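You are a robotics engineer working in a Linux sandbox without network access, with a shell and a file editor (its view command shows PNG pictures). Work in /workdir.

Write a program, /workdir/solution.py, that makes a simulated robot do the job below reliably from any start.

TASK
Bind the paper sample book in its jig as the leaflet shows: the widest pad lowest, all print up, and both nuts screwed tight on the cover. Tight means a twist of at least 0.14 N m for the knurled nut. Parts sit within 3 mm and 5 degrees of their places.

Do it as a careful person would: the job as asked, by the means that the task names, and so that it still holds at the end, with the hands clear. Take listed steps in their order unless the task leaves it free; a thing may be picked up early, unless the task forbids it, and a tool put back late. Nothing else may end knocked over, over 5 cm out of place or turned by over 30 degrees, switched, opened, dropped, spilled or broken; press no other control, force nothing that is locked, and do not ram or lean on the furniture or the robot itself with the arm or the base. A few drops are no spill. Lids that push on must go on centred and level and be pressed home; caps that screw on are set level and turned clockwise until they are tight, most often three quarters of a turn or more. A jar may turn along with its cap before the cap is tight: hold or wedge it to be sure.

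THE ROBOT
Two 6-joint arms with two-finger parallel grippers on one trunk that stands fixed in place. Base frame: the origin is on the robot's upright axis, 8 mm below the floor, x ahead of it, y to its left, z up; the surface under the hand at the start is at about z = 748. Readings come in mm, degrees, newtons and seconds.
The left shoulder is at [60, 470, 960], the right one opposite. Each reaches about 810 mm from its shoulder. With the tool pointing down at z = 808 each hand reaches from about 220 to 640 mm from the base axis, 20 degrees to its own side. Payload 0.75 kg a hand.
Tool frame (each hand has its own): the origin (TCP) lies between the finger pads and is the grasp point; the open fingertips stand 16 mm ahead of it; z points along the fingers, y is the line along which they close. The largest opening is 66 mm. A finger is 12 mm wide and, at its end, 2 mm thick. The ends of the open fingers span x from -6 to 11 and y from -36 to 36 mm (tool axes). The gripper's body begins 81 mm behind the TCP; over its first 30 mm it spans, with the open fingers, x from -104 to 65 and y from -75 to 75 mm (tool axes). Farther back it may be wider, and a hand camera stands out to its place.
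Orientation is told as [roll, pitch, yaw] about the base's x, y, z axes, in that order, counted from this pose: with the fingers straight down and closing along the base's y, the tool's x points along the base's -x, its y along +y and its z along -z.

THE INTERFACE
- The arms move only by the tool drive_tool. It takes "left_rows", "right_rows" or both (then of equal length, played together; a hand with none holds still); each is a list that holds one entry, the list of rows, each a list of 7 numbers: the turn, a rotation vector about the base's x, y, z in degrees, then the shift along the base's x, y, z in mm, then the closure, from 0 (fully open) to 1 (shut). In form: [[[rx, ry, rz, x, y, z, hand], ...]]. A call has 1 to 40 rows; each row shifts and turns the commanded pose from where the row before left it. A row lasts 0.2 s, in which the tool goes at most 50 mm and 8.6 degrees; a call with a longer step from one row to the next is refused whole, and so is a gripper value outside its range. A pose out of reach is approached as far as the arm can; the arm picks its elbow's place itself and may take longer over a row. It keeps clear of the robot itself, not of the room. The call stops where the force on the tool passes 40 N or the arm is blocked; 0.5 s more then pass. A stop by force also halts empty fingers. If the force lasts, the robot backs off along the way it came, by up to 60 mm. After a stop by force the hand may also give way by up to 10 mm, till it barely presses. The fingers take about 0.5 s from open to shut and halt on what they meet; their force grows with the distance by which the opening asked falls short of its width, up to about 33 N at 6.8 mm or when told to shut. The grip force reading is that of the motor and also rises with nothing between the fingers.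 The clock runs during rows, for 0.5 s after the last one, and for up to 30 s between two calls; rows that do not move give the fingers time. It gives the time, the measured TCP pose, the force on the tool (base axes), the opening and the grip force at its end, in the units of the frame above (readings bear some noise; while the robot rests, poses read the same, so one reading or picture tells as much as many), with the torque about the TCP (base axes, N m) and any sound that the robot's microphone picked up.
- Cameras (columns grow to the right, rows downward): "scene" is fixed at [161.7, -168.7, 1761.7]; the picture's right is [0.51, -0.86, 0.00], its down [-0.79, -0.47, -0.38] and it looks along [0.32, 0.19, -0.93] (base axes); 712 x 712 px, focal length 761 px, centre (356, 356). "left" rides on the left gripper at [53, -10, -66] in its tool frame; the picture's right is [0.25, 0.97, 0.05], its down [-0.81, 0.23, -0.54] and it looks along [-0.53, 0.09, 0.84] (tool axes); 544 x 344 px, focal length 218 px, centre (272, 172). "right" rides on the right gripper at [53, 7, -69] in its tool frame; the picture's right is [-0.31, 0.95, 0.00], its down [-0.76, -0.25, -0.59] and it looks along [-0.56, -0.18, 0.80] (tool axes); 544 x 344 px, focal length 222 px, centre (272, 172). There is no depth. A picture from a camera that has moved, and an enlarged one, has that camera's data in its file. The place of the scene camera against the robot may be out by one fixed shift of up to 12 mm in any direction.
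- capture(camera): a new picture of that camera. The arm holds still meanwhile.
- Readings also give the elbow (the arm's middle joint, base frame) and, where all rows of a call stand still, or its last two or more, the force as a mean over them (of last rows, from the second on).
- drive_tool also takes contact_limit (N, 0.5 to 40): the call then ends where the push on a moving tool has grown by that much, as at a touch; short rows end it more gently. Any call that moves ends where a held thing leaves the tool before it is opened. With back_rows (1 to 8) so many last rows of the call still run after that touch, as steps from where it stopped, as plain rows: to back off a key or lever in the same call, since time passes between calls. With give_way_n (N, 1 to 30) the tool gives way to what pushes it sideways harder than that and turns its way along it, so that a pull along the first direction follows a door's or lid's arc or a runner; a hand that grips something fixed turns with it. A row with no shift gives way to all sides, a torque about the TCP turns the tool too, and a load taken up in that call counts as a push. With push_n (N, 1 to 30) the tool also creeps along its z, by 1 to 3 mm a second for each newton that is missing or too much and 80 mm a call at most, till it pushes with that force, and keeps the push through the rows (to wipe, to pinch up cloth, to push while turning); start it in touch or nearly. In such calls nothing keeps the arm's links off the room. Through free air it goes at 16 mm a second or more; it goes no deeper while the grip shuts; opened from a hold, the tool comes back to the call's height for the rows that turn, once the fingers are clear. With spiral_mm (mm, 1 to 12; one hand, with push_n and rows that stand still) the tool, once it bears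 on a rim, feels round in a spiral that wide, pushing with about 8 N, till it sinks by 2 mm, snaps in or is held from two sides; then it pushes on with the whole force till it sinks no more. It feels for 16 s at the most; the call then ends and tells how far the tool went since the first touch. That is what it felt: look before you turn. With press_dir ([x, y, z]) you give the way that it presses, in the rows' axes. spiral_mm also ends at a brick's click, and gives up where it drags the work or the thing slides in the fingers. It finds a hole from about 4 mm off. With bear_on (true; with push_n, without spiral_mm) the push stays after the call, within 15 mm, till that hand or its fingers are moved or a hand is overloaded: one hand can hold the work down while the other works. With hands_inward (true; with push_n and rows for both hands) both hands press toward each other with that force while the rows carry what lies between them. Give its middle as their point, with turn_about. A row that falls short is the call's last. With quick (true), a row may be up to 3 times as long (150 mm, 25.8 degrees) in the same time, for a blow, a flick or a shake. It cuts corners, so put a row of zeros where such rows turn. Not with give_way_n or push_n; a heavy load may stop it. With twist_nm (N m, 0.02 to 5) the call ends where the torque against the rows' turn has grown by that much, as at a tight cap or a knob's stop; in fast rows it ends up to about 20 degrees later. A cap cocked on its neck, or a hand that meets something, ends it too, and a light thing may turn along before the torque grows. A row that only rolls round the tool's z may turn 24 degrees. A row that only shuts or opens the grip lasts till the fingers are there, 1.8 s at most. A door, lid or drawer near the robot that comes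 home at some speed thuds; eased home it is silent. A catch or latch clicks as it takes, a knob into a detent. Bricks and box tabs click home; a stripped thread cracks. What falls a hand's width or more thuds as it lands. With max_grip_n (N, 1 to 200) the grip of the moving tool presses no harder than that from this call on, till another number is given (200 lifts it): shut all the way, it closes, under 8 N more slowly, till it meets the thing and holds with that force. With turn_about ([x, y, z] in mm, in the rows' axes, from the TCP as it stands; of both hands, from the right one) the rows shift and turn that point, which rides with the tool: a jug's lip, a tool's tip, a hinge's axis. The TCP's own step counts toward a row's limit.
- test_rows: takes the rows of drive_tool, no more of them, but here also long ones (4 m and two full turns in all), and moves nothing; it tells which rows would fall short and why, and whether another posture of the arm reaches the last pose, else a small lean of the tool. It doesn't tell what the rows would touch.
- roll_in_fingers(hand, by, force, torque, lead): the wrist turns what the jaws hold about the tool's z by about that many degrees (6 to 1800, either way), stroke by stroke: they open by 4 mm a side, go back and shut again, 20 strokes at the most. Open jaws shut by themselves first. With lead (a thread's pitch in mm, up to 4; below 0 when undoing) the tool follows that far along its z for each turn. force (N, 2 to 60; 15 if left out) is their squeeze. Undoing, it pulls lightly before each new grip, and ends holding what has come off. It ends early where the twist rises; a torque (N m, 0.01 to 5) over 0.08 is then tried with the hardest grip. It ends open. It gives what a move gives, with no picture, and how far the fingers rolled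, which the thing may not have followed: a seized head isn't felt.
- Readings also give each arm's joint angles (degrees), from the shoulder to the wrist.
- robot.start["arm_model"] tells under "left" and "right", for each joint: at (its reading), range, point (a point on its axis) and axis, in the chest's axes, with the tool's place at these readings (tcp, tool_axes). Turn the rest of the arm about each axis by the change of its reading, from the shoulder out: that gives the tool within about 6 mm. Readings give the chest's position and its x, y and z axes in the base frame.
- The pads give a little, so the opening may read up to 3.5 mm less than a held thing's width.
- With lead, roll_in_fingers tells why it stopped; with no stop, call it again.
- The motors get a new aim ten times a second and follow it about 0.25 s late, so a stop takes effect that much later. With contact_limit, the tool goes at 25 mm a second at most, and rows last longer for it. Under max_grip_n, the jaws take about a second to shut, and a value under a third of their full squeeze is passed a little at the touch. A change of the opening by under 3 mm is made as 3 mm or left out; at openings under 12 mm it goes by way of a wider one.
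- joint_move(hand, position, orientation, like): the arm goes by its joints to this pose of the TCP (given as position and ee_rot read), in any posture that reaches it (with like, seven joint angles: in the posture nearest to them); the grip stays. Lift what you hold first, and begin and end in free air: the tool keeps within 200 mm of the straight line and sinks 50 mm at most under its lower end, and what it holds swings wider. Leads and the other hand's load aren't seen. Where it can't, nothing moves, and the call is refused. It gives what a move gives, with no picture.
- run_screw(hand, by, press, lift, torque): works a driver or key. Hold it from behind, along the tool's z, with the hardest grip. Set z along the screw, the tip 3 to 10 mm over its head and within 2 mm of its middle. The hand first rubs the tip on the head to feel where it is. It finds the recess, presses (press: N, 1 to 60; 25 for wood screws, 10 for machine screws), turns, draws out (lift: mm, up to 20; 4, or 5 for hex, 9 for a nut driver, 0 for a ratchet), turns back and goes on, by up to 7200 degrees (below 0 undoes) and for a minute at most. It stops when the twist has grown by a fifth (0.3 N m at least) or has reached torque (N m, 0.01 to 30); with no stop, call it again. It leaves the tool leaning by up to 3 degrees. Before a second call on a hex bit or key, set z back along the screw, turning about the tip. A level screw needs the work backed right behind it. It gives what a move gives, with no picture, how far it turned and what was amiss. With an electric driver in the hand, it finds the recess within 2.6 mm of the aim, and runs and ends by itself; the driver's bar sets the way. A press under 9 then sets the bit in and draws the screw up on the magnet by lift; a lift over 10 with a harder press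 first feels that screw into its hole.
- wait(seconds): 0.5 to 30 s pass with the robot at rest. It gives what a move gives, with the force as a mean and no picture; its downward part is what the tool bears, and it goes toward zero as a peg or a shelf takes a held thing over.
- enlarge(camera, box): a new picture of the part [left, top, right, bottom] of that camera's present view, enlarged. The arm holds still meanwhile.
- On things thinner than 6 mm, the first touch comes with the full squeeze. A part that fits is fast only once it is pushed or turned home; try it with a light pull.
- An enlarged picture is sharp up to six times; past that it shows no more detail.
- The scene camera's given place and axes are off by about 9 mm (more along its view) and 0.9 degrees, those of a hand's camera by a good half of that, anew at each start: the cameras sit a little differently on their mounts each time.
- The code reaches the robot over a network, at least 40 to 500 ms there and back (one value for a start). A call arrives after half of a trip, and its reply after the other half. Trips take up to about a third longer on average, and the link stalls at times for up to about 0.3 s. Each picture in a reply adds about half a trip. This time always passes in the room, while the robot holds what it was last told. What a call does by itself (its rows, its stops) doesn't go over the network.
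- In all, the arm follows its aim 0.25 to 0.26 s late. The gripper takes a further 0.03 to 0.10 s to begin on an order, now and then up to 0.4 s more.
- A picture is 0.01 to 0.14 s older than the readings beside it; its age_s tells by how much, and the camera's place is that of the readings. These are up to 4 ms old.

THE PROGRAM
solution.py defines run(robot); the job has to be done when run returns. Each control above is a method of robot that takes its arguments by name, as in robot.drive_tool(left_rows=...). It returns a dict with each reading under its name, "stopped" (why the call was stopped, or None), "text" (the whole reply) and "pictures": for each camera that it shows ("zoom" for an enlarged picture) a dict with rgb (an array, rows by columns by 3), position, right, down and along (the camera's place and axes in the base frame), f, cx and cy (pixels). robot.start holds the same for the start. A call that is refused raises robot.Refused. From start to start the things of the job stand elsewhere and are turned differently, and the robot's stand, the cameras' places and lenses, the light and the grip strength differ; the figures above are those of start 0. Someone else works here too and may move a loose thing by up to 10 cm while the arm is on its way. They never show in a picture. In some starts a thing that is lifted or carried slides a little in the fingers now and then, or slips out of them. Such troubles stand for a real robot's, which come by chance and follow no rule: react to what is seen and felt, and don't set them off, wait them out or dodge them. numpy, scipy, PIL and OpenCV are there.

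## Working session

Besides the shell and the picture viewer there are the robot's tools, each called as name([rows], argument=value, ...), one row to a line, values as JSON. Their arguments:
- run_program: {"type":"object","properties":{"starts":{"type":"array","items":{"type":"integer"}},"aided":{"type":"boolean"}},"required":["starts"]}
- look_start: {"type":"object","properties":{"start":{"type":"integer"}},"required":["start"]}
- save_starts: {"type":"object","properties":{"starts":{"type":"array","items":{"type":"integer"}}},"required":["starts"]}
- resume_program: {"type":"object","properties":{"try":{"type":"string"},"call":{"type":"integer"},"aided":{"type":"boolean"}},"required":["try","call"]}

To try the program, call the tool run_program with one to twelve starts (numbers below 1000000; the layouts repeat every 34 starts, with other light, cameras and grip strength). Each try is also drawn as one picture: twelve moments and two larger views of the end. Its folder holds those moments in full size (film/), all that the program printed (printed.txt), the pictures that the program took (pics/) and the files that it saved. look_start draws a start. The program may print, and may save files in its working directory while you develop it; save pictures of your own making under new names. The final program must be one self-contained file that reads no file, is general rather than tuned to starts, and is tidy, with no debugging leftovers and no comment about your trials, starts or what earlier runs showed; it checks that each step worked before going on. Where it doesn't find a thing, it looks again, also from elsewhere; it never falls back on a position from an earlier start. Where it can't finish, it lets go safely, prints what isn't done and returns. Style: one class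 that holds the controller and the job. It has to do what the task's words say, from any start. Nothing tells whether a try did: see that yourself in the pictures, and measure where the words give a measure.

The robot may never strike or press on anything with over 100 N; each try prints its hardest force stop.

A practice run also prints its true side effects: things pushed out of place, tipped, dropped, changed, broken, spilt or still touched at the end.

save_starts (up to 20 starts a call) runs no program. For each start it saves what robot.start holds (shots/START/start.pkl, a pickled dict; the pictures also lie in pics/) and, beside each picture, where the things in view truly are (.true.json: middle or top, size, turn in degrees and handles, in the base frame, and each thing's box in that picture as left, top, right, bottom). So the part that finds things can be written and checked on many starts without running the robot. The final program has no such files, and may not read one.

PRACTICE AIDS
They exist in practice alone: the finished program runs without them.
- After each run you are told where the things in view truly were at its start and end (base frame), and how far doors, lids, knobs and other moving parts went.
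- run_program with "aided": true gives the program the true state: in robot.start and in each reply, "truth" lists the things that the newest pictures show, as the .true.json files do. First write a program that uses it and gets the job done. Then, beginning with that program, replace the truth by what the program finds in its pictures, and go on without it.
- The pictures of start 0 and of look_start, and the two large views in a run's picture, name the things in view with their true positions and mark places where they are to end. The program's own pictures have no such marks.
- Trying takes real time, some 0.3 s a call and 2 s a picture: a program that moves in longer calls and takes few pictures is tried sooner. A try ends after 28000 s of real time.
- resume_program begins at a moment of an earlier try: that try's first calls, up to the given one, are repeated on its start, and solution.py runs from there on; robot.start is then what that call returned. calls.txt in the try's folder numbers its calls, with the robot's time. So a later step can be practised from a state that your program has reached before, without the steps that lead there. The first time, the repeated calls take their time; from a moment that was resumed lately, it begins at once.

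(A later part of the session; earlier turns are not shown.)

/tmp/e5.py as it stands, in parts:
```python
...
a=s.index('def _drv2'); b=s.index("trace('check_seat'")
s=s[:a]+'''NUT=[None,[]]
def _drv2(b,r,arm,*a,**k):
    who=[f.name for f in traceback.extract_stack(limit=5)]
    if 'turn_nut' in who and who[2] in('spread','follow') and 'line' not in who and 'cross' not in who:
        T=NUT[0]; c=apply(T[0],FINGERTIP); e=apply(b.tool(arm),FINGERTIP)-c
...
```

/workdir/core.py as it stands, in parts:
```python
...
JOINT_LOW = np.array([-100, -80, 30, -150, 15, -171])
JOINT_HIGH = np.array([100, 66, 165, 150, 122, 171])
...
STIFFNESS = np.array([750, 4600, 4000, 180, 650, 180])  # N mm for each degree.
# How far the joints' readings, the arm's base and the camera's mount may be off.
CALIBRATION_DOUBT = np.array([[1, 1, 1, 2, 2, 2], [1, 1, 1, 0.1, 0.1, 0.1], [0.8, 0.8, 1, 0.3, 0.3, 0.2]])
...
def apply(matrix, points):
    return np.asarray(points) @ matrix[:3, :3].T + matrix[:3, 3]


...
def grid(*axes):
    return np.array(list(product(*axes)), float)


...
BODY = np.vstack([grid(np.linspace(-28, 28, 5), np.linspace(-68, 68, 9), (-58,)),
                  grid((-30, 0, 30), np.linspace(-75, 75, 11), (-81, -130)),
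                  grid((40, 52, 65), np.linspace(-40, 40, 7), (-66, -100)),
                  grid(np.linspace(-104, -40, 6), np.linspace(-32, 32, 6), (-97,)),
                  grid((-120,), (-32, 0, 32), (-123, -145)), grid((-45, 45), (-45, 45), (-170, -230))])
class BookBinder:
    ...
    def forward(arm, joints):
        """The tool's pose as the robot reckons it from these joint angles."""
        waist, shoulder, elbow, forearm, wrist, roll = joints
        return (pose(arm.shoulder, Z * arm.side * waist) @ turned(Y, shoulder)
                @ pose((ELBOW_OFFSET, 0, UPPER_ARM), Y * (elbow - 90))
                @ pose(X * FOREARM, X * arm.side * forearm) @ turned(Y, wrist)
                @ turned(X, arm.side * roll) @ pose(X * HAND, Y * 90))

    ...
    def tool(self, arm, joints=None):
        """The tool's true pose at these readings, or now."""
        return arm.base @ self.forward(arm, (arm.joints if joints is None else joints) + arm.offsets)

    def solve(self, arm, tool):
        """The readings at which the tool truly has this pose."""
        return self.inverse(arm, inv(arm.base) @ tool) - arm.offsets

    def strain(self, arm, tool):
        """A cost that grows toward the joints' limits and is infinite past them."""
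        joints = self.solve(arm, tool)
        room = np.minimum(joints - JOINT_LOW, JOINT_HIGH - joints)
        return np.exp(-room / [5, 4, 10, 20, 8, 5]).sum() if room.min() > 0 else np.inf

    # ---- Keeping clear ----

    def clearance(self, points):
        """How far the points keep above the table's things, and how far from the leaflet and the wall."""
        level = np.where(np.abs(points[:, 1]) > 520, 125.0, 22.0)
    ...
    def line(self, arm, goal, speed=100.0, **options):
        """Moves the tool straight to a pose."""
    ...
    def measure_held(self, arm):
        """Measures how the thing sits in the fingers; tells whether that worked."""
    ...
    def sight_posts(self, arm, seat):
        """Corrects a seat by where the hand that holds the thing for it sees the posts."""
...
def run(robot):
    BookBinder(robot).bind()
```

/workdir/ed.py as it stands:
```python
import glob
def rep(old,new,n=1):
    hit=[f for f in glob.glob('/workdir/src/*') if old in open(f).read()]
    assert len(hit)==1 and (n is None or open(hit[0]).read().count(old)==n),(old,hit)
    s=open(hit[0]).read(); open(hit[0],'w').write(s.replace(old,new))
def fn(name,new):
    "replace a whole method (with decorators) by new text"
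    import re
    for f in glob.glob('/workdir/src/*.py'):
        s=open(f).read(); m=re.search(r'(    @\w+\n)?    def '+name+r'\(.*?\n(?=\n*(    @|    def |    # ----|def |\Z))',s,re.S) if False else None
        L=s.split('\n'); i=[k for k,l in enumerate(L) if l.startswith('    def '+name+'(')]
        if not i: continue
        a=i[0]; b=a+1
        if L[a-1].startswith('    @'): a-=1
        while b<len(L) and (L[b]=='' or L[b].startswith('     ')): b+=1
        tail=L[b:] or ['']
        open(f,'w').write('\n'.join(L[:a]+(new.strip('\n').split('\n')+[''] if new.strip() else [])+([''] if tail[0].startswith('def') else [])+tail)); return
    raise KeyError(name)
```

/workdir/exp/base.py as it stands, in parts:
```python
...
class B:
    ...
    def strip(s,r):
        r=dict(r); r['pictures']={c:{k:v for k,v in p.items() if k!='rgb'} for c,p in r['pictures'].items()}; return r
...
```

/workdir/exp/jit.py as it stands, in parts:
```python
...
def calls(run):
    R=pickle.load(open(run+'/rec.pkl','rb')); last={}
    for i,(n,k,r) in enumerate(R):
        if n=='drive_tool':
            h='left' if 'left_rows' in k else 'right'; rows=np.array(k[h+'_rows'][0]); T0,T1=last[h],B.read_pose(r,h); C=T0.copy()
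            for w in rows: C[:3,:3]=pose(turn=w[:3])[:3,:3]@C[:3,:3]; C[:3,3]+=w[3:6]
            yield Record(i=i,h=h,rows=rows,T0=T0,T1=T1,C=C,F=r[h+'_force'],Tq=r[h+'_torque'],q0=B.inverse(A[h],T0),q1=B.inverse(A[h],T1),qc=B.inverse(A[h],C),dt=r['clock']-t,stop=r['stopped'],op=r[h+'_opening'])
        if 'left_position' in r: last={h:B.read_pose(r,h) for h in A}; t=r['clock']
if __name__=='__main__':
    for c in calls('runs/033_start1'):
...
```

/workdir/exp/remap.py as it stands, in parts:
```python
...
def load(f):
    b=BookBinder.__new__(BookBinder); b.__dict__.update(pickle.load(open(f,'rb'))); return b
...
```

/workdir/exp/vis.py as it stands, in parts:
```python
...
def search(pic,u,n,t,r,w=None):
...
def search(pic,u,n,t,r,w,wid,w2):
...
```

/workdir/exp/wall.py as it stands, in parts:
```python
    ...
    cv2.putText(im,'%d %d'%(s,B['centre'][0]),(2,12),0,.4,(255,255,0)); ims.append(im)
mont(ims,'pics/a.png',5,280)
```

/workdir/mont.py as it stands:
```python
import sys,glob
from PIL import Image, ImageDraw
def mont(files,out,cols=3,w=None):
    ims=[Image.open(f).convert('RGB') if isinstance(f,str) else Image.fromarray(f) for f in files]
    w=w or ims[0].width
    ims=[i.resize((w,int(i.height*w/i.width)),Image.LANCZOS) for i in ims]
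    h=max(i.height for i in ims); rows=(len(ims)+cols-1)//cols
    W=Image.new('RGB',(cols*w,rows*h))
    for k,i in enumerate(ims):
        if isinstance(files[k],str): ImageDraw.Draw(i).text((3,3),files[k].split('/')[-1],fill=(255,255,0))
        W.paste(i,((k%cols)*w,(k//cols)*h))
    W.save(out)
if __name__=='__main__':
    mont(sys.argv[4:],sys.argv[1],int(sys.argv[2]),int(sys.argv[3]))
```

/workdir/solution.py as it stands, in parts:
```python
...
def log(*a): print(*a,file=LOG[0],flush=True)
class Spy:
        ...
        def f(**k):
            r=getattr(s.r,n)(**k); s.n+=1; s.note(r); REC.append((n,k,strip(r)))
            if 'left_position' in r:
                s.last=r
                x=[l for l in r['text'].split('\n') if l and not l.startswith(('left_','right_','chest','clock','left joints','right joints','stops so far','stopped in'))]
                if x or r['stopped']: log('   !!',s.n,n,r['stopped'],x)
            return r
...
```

resume_program(try="030_start5", call=1151, aided=true)

```text
start 5: the program ran to its end; ended at 2157 s after 332 calls; force stops 0; side effects: none; picture: runs/034_start5/film.png
truly, at the start (base frame, mm): sample pad middle [485.0, -271.0, 761.0], turned -140.0 degrees; sample pad middle [392.0, 320.0, 761.0], turned 86.0 degrees; sample pad middle [522.0, 293.0, 758.0], turned -159.0 degrees; sample pad middle [370.0, 100.0, 749.0], turned 79.0 degrees; front cover middle [552.0, 157.0, 750.0], turned 92.0 degrees; knurled nut middle [292.0, -151.0, 751.0], turned 17.0 degrees; knurled nut middle [491.0, -81.0, 751.0], turned -35.0 degrees; back board middle [482.0, 94.0, 780.0], turned -92.0 degrees; paper rest middle [488.0, -209.0, 750.0], turned -116.0 degrees; paper rest middle [475.0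, 376.0, 750.0], turned -94.0 degrees
truly, at the end (base frame, mm): sample pad middle [482.0, 94.0, 761.0], turned -93.0 degrees; sample pad middle [485.0, 94.0, 771.0], turned -93.0 degrees; sample pad middle [488.0, 94.0, 780.0], turned -92.0 degrees; sample pad middle [491.0, 93.0, 790.0], turned -92.0 degrees; front cover middle [494.0, 94.0, 797.0], turned -92.0 degrees; knurled nut middle [496.0, 40.0, 806.0], turned 0.0 degrees; knurled nut middle [502.0, 147.0, 806.0], turned 158.0 degrees; back board middle [482.0, 94.0, 779.0], turned -93.0 degrees; paper rest middle [475.0, 376.0, 750.0], turned -94.0 degrees; small leg frame middle [461.0, -597.0, 805.0], turned -66.0 degrees; leaflet middle [738.0, 67.0, 878.0], turned -91.0 degrees; dinosaur skull middle [337.0, -612.0, 774.0], turned -66.0 degrees; neck frill middle [407.0, -622.0, 790.0], turned -66.0 degrees; large leg frame middle [516.0, -573.0, 810.0], turned -66.0 degrees; horn piece middle [377.0, -703.0, 779.0], turned -66.0 degrees; leg holder middle [434.0, -610.0, 752.0], turned -66.0 degrees
```

```bash
cd /workdir; python3 - <<'E'
import pickle,subprocess,re,collections
O=pickle.load(open(subprocess.getoutput('./L')+'/body.pkl','rb')); print(len(O))
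print(collections.Counter(re.sub(r'[\d.]+','N',t)[:110] for T,t in O).most_common(6)); print([t for T,t in O if 'body' in t][0][:700])
E
```

```text
330
[('every row is in reach', 92), ("left hand would fall short: row N, N, N, N, N, N (row N: the arm would meet the robot's body; short by N mm an", 46), ("left hand would fall short: row N, N, N, N, N (row N: the arm would meet the robot's body; short by N mm and N", 43), ("left hand would fall short: row N, N, N, N (row N: the arm would meet the robot's body; short by N mm and N de", 40), ("left hand would fall short: row N, N, N, N, N, N, N (row N: the arm would meet the robot's body; short by N mm", 31), ("left hand would fall short: row N, N, N (row N: the arm would meet the robot's body; short by N mm and N degre", 22)]
left hand would fall short: row 21, 22, 23, 24, 25 (row 21: the arm would meet the robot's body; short by 16.0 mm and 0.0 degrees; no clear posture reaches the last pose from here)
```

```bash
cd /workdir && cat > exp/body.py <<'E'
from jit import *
import re
O=pickle.load(open('runs/034_start5/body.pkl','rb')); ok=[]; bad=[]
for T,t in O:
    m=re.search(r"\(row (\d+): the arm would meet the robot's body; short by ([\d.]+)",t)
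    if t.startswith('every'): ok+=T[11:]
    elif m: k=int(m[1]); ok+=T[11:k]; bad+=[T[k]]*(k>11)
ok,bad=np.array(ok),np.array(bad); print(len(ok),len(bad))
if __name__=='__main__':
  im=np.full((760,1320,3),255,np.uint8)
  for c,d in enumerate((0,100,200)):
    for S,col in((ok,(0,170,0)),(bad,(0,0,255))):
        for T in S:
            p=T[:3,3]-d*T[:3,2]
            for row,sel in enumerate((T[2,3]<790,T[2,3]>=790)):
                if sel: cv2.circle(im,(int(c*440+(p[1]+200)*.55),int(row*380+380-(p[0]-50))),2,col,-1)
  for x in range(100,401,50):
    for row in(0,1): cv2.line(im,(0,row*380+430-x),(1320,row*380+430-x),(200,200,200)); cv2.putText(im,str(x),(0,row*380+430-x),0,.4,(0,0,0))
  for c in range(3):
    for y in range(0,501,100): cv2.line(im,(int(c*440+(y+200)*.55),0),(int(c*440+(y+200)*.55),760),(200,200,200) if y else (0,0,0))
  cv2.imwrite('pics/a.png',im)
E
python3 exp/body.py
```

```text
4068 235
```

View /workdir/pics/a.png

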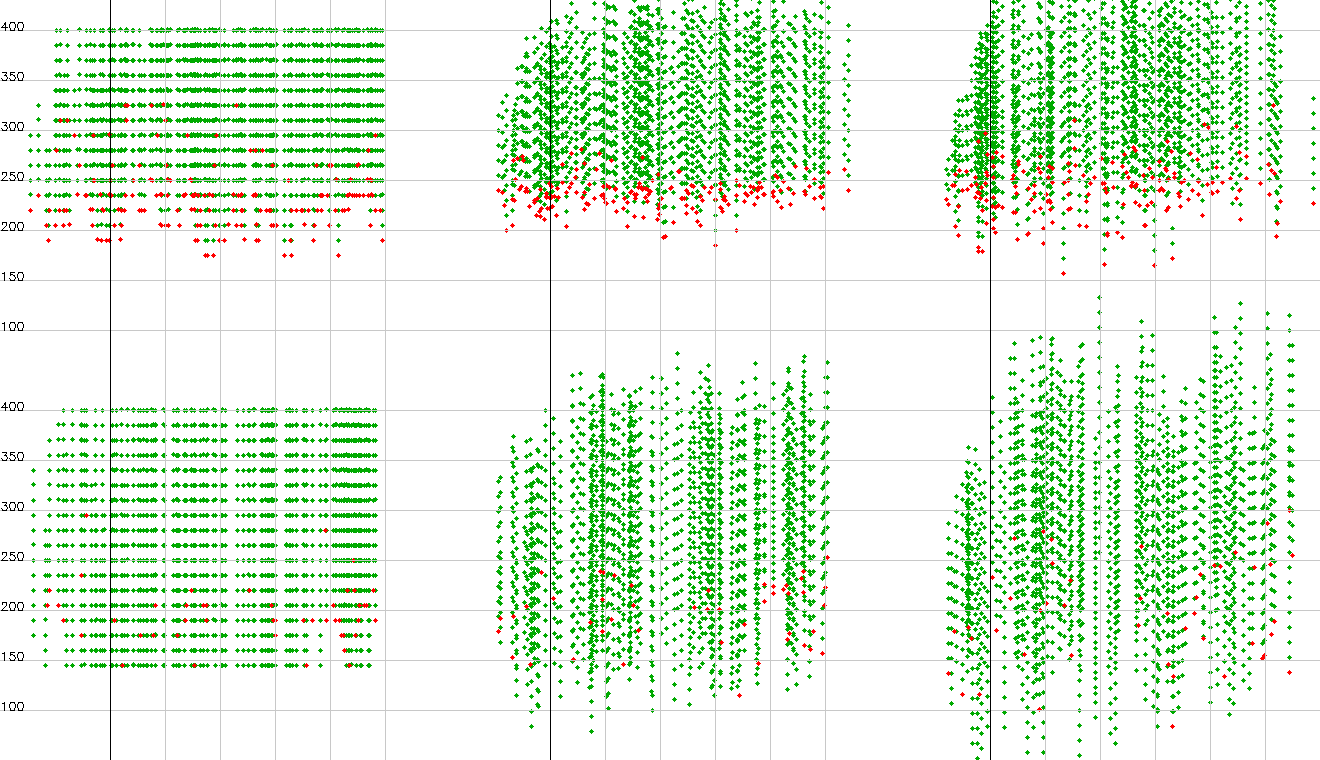

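```bash
cd /workdir && cat > exp/body2.py <<'E'
from body import *
from scipy.optimize import minimize
ok=ok[(ok[:,0,3]<350)&(ok[:,1,3]<400)]; bad=bad[bad[:,1,3]<400]
def gap(S,P,x0,z0):
    W=S[:,None,:3,3]+np.einsum('nij,pj->npi',S[:,:3,:3],P); d=np.stack([W[...,0]-x0,W[...,2]-z0],-1)
    return norm(np.maximum(d,0),axis=-1)+np.minimum(d.max(-1),0)
def fit(f,v0,name):
    L=lambda v:np.log1p(np.logaddexp(0,-f(ok,v)/3)).sum()+3*np.log1p(np.logaddexp(0,f(bad,v)/3)).sum()
    r=min((minimize(L,np.array(v0,float)+np.random.randn(len(v0))*12,method='Powell',options=dict(maxfev=1200)) for _ in range(4)),key=lambda r:r.fun)
    print(name,round(r.fun),r.x.round(),'bad',np.percentile(f(bad,r.x),[50,90,97,100]).round(),'ok',np.sort(f(ok,r.x))[[0,5,20,60]].round()); return r.x
fit(lambda S,v:gap(S,BODY[::3],v[0],v[1]).min(1)-v[2],[150,800,50],'BODY')
for d in(100,): fit(lambda S,v:gap(S,np.array([[v[3],0,v[4]]]),v[0],v[1]).min(1)-v[2],[150,800,120,-20,-100],'sphere')
fit(lambda S,v:gap(S,grid((v[3],v[4]),(-v[5],v[5]),(v[6],v[7])),v[0],v[1]).min(1)-v[2],[150,800,30,-110,60,70,-70,-140],'box')
fit(lambda S,v:(gap(S,np.array([[v[3],0,v[4]],[v[6],0,v[7]]]),v[0],v[1])-[v[2],v[5]]).min(1),[120,780,120,-30,-100,80,0,-20],'2sph')
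E
time python3 exp/body2.py
```

```text
4068 235
BODY 371 [129. 838.  44.] bad [-10.   7.  28.  57.] ok [-45. -34. -22.  -8.]
sphere 369 [ 114.  814.  143.   -9. -101.] bad [-12.   6.  17.  51.] ok [-54. -35. -22.  -8.]
box 321 [ 188.  879.   24.   -2.    4.   35.  -59. -134.] bad [-11.  14.  40.  69.] ok [-23. -18. -10.  -2.]
2sph 280 [ 154.  834.   48.  -87. -130.   88.    0.  -71.] bad [-12.  -0.   8.  64.] ok [-36. -26. -19.  -6.]
real	0m54.585s
user	0m51.791s
sys	0m2.962s
```

```bash
cd /workdir
python3 - <<'E'
from ed import *
rep('''# How far the joints' readings''','''# The front upper edge of the robot's beam (x, z), and balls in the tool's frame that have to keep off it.
BEAM, BALLS, BALL_RADII = np.array([154, 834]), np.array([[-87, 0, -130], [0, 0, -71]]), np.array([60, 100])
# How far the joints' readings''')
fn('strain','''
    def strain(self, arm, tool):
        """A cost that grows toward the joints' limits and the robot's body and is infinite past them."""
        joints = self.solve(arm, tool)
        room = np.minimum(joints - JOINT_LOW, JOINT_HIGH - joints) / [5, 4, 10, 20, 8, 5]
        if room.min() > 0 and tool[0, 3] < 400:
            balls = apply(self.forward(arm, joints), BALLS)[:, ::2]
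            room = np.r_[room, (norm(np.maximum(balls - BEAM, 0), axis=1) - BALL_RADII) / 8]
        return np.exp(-room).sum() if room.min() > 0 else np.inf
''')
E
cat > /tmp/v.py <<'E'
import sys; sys.path.insert(0,'/workdir/exp')
from jit import *
from mont import mont
from PIL import Image
o=[]
for r in glob.glob('runs/033_*'):
    R=pickle.load(open(r+'/rec.pkl','rb'))
    for c in calls(r):
        if "robot's body" in R[c.i][2]['text']: o.append((norm(np.maximum(apply(c.T1,[[-87,0,-130],[0,0,-71]])[:,::2]-[154,834],0),axis=1)-[48,88]).min().round())
print(np.array(o))
F=[]
for s in (1,2,4,11,14,17):
    a=sorted(glob.glob('runs/033_start%d/f*sight_posts.jpg'%s))[-1]; n=a.split('/')[-1]
    F+=[a,[f for f in sorted(glob.glob('runs/033_start%d/f*measure_held.jpg'%s)) if f.split('/')[-1]>n][2]]
mont(F,'pics/a.png',4,360)
E
python3 /tmp/v.py
```

```text
[ 9. 10. 10. 10.  6. -1.  4.  1.  2.  3.  2.  2.  2. -9.]
```

View /workdir/pics/a.png

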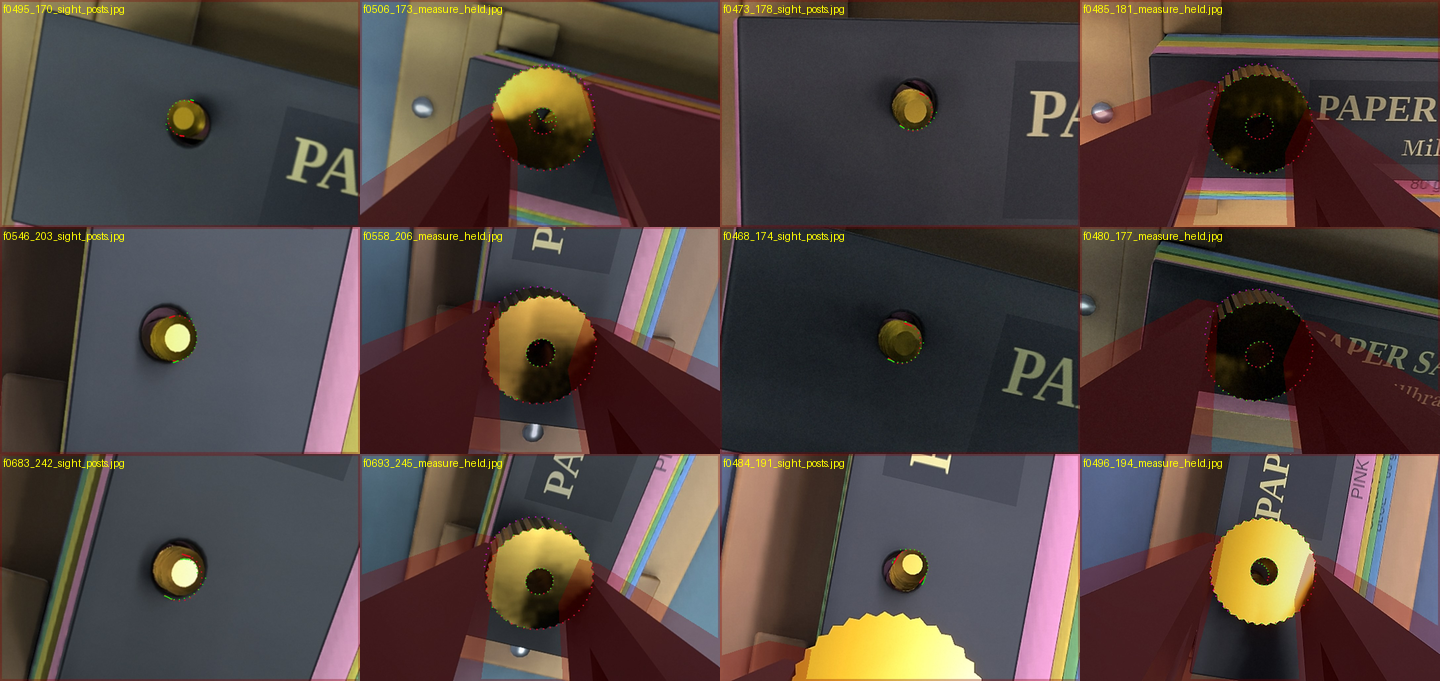

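```bash
cd /workdir && cat > eng.py <<'E'
"""eng.py kind runs : compact trace of the descents"""
import sys,glob,re,numpy as np
for d in sys.argv[2:]:
    on=False
    for l in open(d+'/log.txt'):
        if 'PICK '+sys.argv[1]+' True' in l: on=True; o=[d.split('start')[1]+'@'+l.split()[0][1:]]
        if not on: continue
        if 'holes' in l:
            H=np.array(l[l.rfind('[')+1:l.rfind(']')].split(),float).reshape(-1,3).mean(0)
            if H[2]<3 and 'lower' in l: o.append('%.1f,%.1f,%.1f'%tuple(H)+('F%.0f'%float(l.split()[-2]) if float(l.split()[-2])>4 else ''))
            elif 'follow' in l and o[-1]!='^': o.append('^')
        elif 'sight_posts' in l: o.append('post'+l.split('share ')[1][:4])
        elif 'measure_held' in l and int(l.split('fit ')[1].split()[0])%2: o.append('m%.1f'%float(l[l.rfind('[')+1:].split()[2]))
        elif 'SEAT' in l or 'WITHDRAW' in l: print(*o,l.split('] ',1)[1][:32].strip()); on=False
E
python3 eng.py brass runs/030_start{1,5,6} runs/033_start{2,4,10,11,12,13,14,16,17,33} | cut -c1-330
```

```text
1@405 ^ post0.59 m0.0 ^ -1.1,-2.1,-0.2 1.9,0.5,0.3 1.6,0.5,-0.2 1.8,0.5,-0.2F5 2.6,1.0,-0.3F6 2.6,1.1,-0.3F7 2.8,1.1,-0.4F8 m0.1 ^ -0.9,-2.7,1.4 0.3,-1.4,0.5 0.1,-0.5,-1.6 0.3,-0.2,-2.1 1.0,-0.1,-2.3F11 m0.1 SEAT brass [-0.27  0.28  5.01 -0
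5@499 ^ post0.59 m-0.8 ^ 1.6,-0.6,1.9 1.1,-0.4,-0.5 1.1,0.1,-2.8F5 1.3,0.5,-2.8F10 m-1.9 SEAT brass [ 0.55  0.43  4.31 -0
5@661 ^ post0.38 m-0.0 ^ 1.4,-0.4,0.5 2.3,0.2,0.5 2.1,0.2,-0.1 2.6,-0.1,-0.1F5 2.9,-0.1,-0.3F9 m-0.2 ^ -1.7,-0.0,1.7 -1.5,-0.0,-0.4 -0.7,0.1,-4.2 1.1,0.6,-4.1 1.7,0.5,-4.2F8 m0.5 SEAT brass [-0.84  1.14  3.73 -1
6@388 ^ post0.46 m-0.1 ^ 0.8,0.1,2.2 0.3,-0.2,-0.5 -0.1,-0.2,-2.6 0.9,0.1,-2.6 1.6,0.1,-2.8F10 m0.7 SEAT brass [-0.44  0.93  5.99 -0
6@739 ^ post0.41 m-0.0 ^ 3.0,-2.0,1.5 2.1,-0.5,-0.6F8 m-0.2 ^ -0.5,0.6,2.8 -0.5,0.9,0.8 -0.2,0.7,-2.1 0.1,0.3,-3.3 0.2,-0.2,-3.4F8 m0.1 SEAT brass [-0.69  0.5   5.8  -0
2@471 ^ post0.52 m0.5 ^ 1.1,0.0,-2.1 1.2,-0.0,-2.2F5 2.1,0.0,-2.5F7 3.4,-0.1,-2.3F13 m0.3 SEAT brass [ 1.13  1.07  5.08  0
4@544 ^ post0.59 m0.1 ^ 0.1,1.0,-0.6 -0.2,0.4,-2.6 0.1,1.1,-2.7F5 0.5,1.5,-2.8F9 m0.9 SEAT brass [ 0.53  0.44  4.92 -0
10@493 ^ post0.55 m-0.0 ^ 0.8,-1.2,1.6 0.9,-1.2,-1.1 0.6,-0.0,-3.8 0.5,0.1,-4.0F5 0.4,0.2,-4.2F8 m0.5 SEAT brass [ 0.41  0.14  4.39  0
11@466 ^ post0.55 m-0.5 ^ 1.6,-0.3,0.4 1.4,0.0,-0.1 1.6,-0.1,-0.3F7 1.8,-0.2,-0.3F9 m0.4 ^ -0.4,-0.4,-0.1 -0.3,-0.1,-3.1 -0.1,-0.1,-3.2F5 0.0,-0.1,-3.3F9 m0.4 SEAT brass [ 0.5  -0.41  5.29 -0
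12@508 ^ post0.55 m-0.8 ^ -0.1,-2.1,0.7 2.1,-0.9,0.6 2.0,-0.4,-0.2 1.2,0.1,-3.4 1.8,0.7,-4.0F9 m0.4 SEAT brass [ 1.3   1.09  4.48 -0
13@499 ^ post0.66 m-0.2 ^ 1.5,0.1,0.9 0.9,-0.6,-2.2 0.9,-0.6,-2.3 1.5,-1.0,-2.4F6 1.6,-1.4,-2.4F8 m-0.5 SEAT brass [-0.68  0.99  5.37  0
14@602 ^ post0.48 m-0.9 ^ 0.1,0.4,-1.6 0.1,0.6,-1.6F4 0.2,0.3,-1.7F8 m0.1 ^ 0.0,0.1,1.4 0.2,-0.2,-0.8 0.6,0.0,-1.6F5 0.8,0.1,-1.6F8 m-0.4 SEAT brass None
14@681 ^ post0.54 m0.3 ^ 2.6,0.9,2.9 3.7,2.0,2.6 3.0,1.3,0.7F6 2.9,1.6,0.5F11 m-0.2 ^ -2.2,0.0,1.5 -2.0,0.2,0.6 -0.6,1.4,-3.1 -0.2,1.6,-3.4F4 -0.1,1.5,-3.7F9 m0.7 SEAT brass [ 0.68  1.13  4.48  0
16@452 ^ post0.62 m-0.0 ^ 0.0,0.8,2.1 0.3,-0.6,0.9 -0.1,-0.4,-0.5F5 -0.0,0.5,-3.0 0.0,0.6,-3.0F6 0.6,0.4,-3.1F7 0.8,0.2,-3.2F9 m-0.5 SEAT brass [-1.14  0.54  4.78 -0
17@482 ^ post0.54 m0.1 ^ 1.9,-1.4,0.5 2.4,-0.7,-0.1 2.8,-0.3,-0.2F7 3.1,-0.2,-0.2F9 m0.3 ^ 0.5,-0.7,0.8 0.0,-1.1,-2.3 0.4,-0.6,-3.3F4 0.8,-0.3,-3.4F8 m0.2 SEAT brass [ 0.93  0.59  4.31  3
33@495 ^ post0.62 m-0.2 ^ 0.6,-1.3,2.1 2.1,-0.7,1.2 2.8,-0.5,1.4 3.1,-0.6,-1.2F6 3.1,-0.5,-1.3F4 3.0,-0.6,-1.3F6 0.7,-1.0,-5.1F5 0.7,-1.0,-5.1F5 0.8,-1.0,-5.0F7 1.4,-0.7,-5.3F10 m1.0 SEAT brass [ 0.22  0.95  4.14 -0
```

```bash
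cd /workdir && (python3 eng.py blue runs/033_start{1,13}; python3 eng.py green runs/033_start11; python3 eng.py yellow runs/033_start4; python3 eng.py dark runs/033_start{1,10}) | cut -c1-1100
```

```text
1@101 ^ post0.00 m-0.1 ^ 0.3,1.7,1.8 0.2,0.7,-1.4 0.1,-0.3,-3.3 -1.9,0.8,-5.5 m0.1 -1.7,0.7,-6.0 -1.8,0.5,-7.1F12 m0.0 ^ 0.8,-0.0,-0.3 0.4,0.1,-3.3 0.8,0.2,-7.0 -1.2,2.3,-6.3 -1.2,2.6,-6.4F5 -1.3,2.2,-7.1F7 -1.4,2.0,-7.2F15 m0.1 ^ 0.8,-1.4,-4.2 0.1,-0.5,-4.0 1.0,-0.1,-6.9 0.7,0.4,-7.2 -0.9,1.3,-7.9F5 -0.9,1.3,-7.9F5 -0.9,1.7,-9.3F6 -0.9,1.4,-10.4F8 m-0.3 ^ 1.2,0.5,-2.0 1.1,0.0,-4.2 0.1,1.2,-8.5 0.6,0.5,-11.1 0.3,0.9,-13.0 -1.6,1.6,-14.5 m-0.1 -1.2,1.3,-15.5 -0.6,0.8,-18.1 1.2,-1.1,-24.7 m0.1 0.9,-1.1,-28.8 -1.1,1.5,-28.3 -1.3,1.5,-29.9 -0.2,0.4,-33.9 m-0.1 0.7,0.4,-35.8 1.0,0.0,-39.8 0.9,-0.4,-42.1 m0.1 0.9,-1.1,-46.6 0.4,-0.4,-47.2F5 0.1,0.1,-48.0F7 -0.3,0.6,-48.0F11 m0.8 SEAT blue [ 0.06  0.71 -0.02 -0.
13@102 ^ post0.76 m0.1 ^ 0.3,1.2,0.8 -0.3,0.4,-0.2 0.7,-0.5,-5.4 0.5,-1.2,-7.6 m-0.1 -1.2,1.1,-8.1 -1.2,1.8,-8.3F8 m0.0 ^ 1.1,-0.2,-3.5 1.6,-0.6,-7.4 -0.1,2.2,-8.6F5 -0.6,2.5,-9.1F9 m-0.2 ^ 0.2,0.9,1.5 -0.7,1.3,0.4 -1.9,2.0,-0.2 -2.0,1.9,-0.6F4 -1.9,1.8,-0.6F5 m0.4 ^ 1.3,0.8,1.5 1.7,-0.1,-3.2 1.5,0.2,-9.9 m-0.0 1.2,-0.3,-11.8 1.0,-0.1,-15.1 1.3,0.1,-17.4 m-0.0 -1.0,1.1,-17.6 -0.9,1.6,-20.7 -0.9,1.0,-23.6 -1.0,0.9,-23.6 0.3,0.4,-26.4 m0.1 1.3,-0.9,-30.4 1.7,-1.1,-34.0 m-0.0 0.9,0.4,-35.4 1.7,-0.2,-40.6 m-0.0 -0.8,1.0,-40.9 -0.7,1.3,-43.2 0.8,-0.0,-48.9 m0.0 SEAT blue [ 0.45  0.06  0.33 -0.
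11@192 ^ post0.20 m0.2 ^ 1.1,0.6,0.4 2.5,3.0,0.2F12 m-0.2 ^ -1.0,-0.4,1.9 -1.4,-1.0,-0.1 0.5,1.7,-0.2F5 0.5,0.4,-4.7 0.7,-0.1,-7.7 m-0.0 0.8,0.3,-7.7F6 1.0,0.9,-8.1F10 m-0.4 ^ 0.4,-0.6,-7.5F6 0.3,-0.8,-7.5 0.3,-0.8,-7.4F6 0.5,-0.5,-7.5F9 m-0.1 ^ 0.9,2.3,-0.4F6 1.5,4.1,-0.3F12 m-0.0 ^ -1.7,-1.7,1.1 -0.4,0.4,-0.1 0.7,1.4,-1.7 -0.1,0.9,-4.2 -0.9,0.2,-7.0 m-0.0 -0.8,0.4,-7.7F8 m-0.1 ^ 3.6,1.0,2.0 3.6,1.3,0.5F9 m-0.3 ^ -0.1,2.2,2.2 -0.9,1.3,-2.0 -0.5,1.7,-4.6 -0.7,1.0,-8.0 m-0.1 -0.7,1.0,-8.1 -1.6,-0.8,-16.1 m0.1 -1.7,-0.3,-20.4 -1.5,-0.1,-23.5 m0.0 0.9,2.5,-22.8 0.8,2.6,-24.5 0.6,1.6,-27.6 0.1,0.0,-34.6 m-0.2 0.3,0.4,-35.5 0.1,0.3,-38.8 -0.1,0.9,-41.6 m0.0 SEAT green [ 0.33  0.54  0.41  0
4@315 ^ post0.00 m0.1 ^ 0.8,0.9,2.7 2.0,2.2,1.4 2.9,2.7,0.5 3.0,3.1,0.3F11 m0.1 ^ -0.4,1.6,2.2 -0.9,1.9,0.4F5 -0.7,2.0,0.4F7 -0.7,2.0,0.4F8 m-0.1 ^ 0.8,0.1,1.2 1.0,-0.9,0.2 1.3,-0.7,0.1F5 1.4,0.3,-1.1 0.2,-0.3,-7.1 m0.2 0.2,-0.3,-7.0F7 0.4,-0.0,-7.1F10 m-0.1 ^ 0.7,0.2,1.6 0.7,0.5,-0.4 1.0,1.5,-2.8 1.1,1.5,-3.8 0.7,1.6,-7.0 0.9,1.7,-7.0F5 m0.1 ^ -0.8,0.0,-0.7 -1.5,-0.1,-2.7 -1.5,-0.8,-4.6 -1.1,-1.2,-7.1F4 -0.4,-0.7,-8.4F6 -0.9,0.8,-13.4 m-0.3 0.8,-0.2,-17.2 0.7,-0.3,-18.6 m-0.0 -0.2,-0.4,-21.6 -0.3,-0.2,-23.1 -0.2,0.1,-25.3 m0.1 -0.2,-0.2,-28.4 -0.1,-0.1,-28.7F5 1.0,0.9,-28.9F7 1.3,1.2,-28.9F10 m0.0 SEAT yellow [ 1.19  0.88  0.42 -
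1@394 ^ post1.00 m0.3 ^ 0.7,1.5,2.8 -0.9,0.3,-1.1 -1.0,0.2,-3.6 -1.3,0.2,-7.1 m0.0 -1.0,2.6,-7.7 -0.8,2.5,-8.6F5 -0.3,2.8,-8.7F8 m0.1 ^ 0.9,1.7,2.8 0.9,2.6,1.9 0.8,2.3,0.5 0.9,2.3,0.2F5 1.0,2.4,0.1F8 m-0.0 ^ 0.5,1.7,1.9 0.6,1.4,0.3 0.9,1.7,-0.5F8 m-0.1 ^ -1.7,-0.4,2.0 -0.8,2.0,0.3 -0.5,2.8,0.4 0.2,3.5,0.5F6 1.9,4.5,0.6F11 m-0.3 ^ -0.8,2.6,1.7 -1.2,2.8,0.6 -0.6,3.5,0.2F11 m-0.1 ^ -0.5,-0.1,1.5 1.0,1.2,0.8 0.8,0.7,-2.4 0.4,-0.0,-7.3 m0.0 0.4,0.9,-8.5 0.2,0.9,-11.0F5 0.2,0.9,-11.0F5 0.6,1.3,-11.0F10 m-0.2 SEAT dark [ 0.38 -0.15  0.24  0.
10@417 ^ post0.86 m0.1 ^ 2.3,2.1,2.3 1.8,1.5,-0.3 1.8,1.6,-0.7F5 1.7,1.7,-0.8F10 m0.3 ^ -0.2,1.7,2.7 -0.3,0.3,-1.0 -0.3,0.4,-3.0 -0.4,-0.0,-5.8 0.5,0.9,-8.0 m0.1 0.6,0.9,-8.1 0.5,1.1,-8.3F9 m-0.0 ^ 2.0,0.2,2.6 1.9,0.2,1.5 0.9,-0.3,-0.9 0.9,-0.1,-1.0F5 1.0,0.7,-1.1F8 m-0.1 ^ 0.5,0.6,0.2 0.6,0.7,-2.1 -0.8,-0.3,-7.7 0.5,0.8,-9.6F9 m0.2 SEAT dark [ 0.81 -0.41 -0.14  0.
```

```bash
cd /workdir && ls && wc -l src/* && cat build.sh && cat exp/full.py
```

```text
L
build.sh
core.py
ed.py
eng.py
exp
mont.py
pics
plot.py
rec.py
replay.py
runs
shots
solution.py
src
start0
summ.py
tools_truth.py
tr.py
truth.py
  123 src/a_head.py
  214 src/b_arm.py
  195 src/c_see.py
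   87 src/d_fit.py
  120 src/dev.txt
  153 src/e_cal.py
  199 src/f_pick.py
  157 src/g_bind.py
   36 src/h_job.py
 1284 total
#!/bin/bash
# build.sh [main file]: core.py = final program; solution.py = core + practice hooks + main
cd /workdir; cat src/[a-z]_*.py > core.py
if [ -n "$1" ]; then cat core.py src/dev.txt "$1" > solution.py; else cp core.py solution.py; fi
python3 -c "import ast;ast.parse(open('solution.py').read())"
def main(b): b.bind()
```

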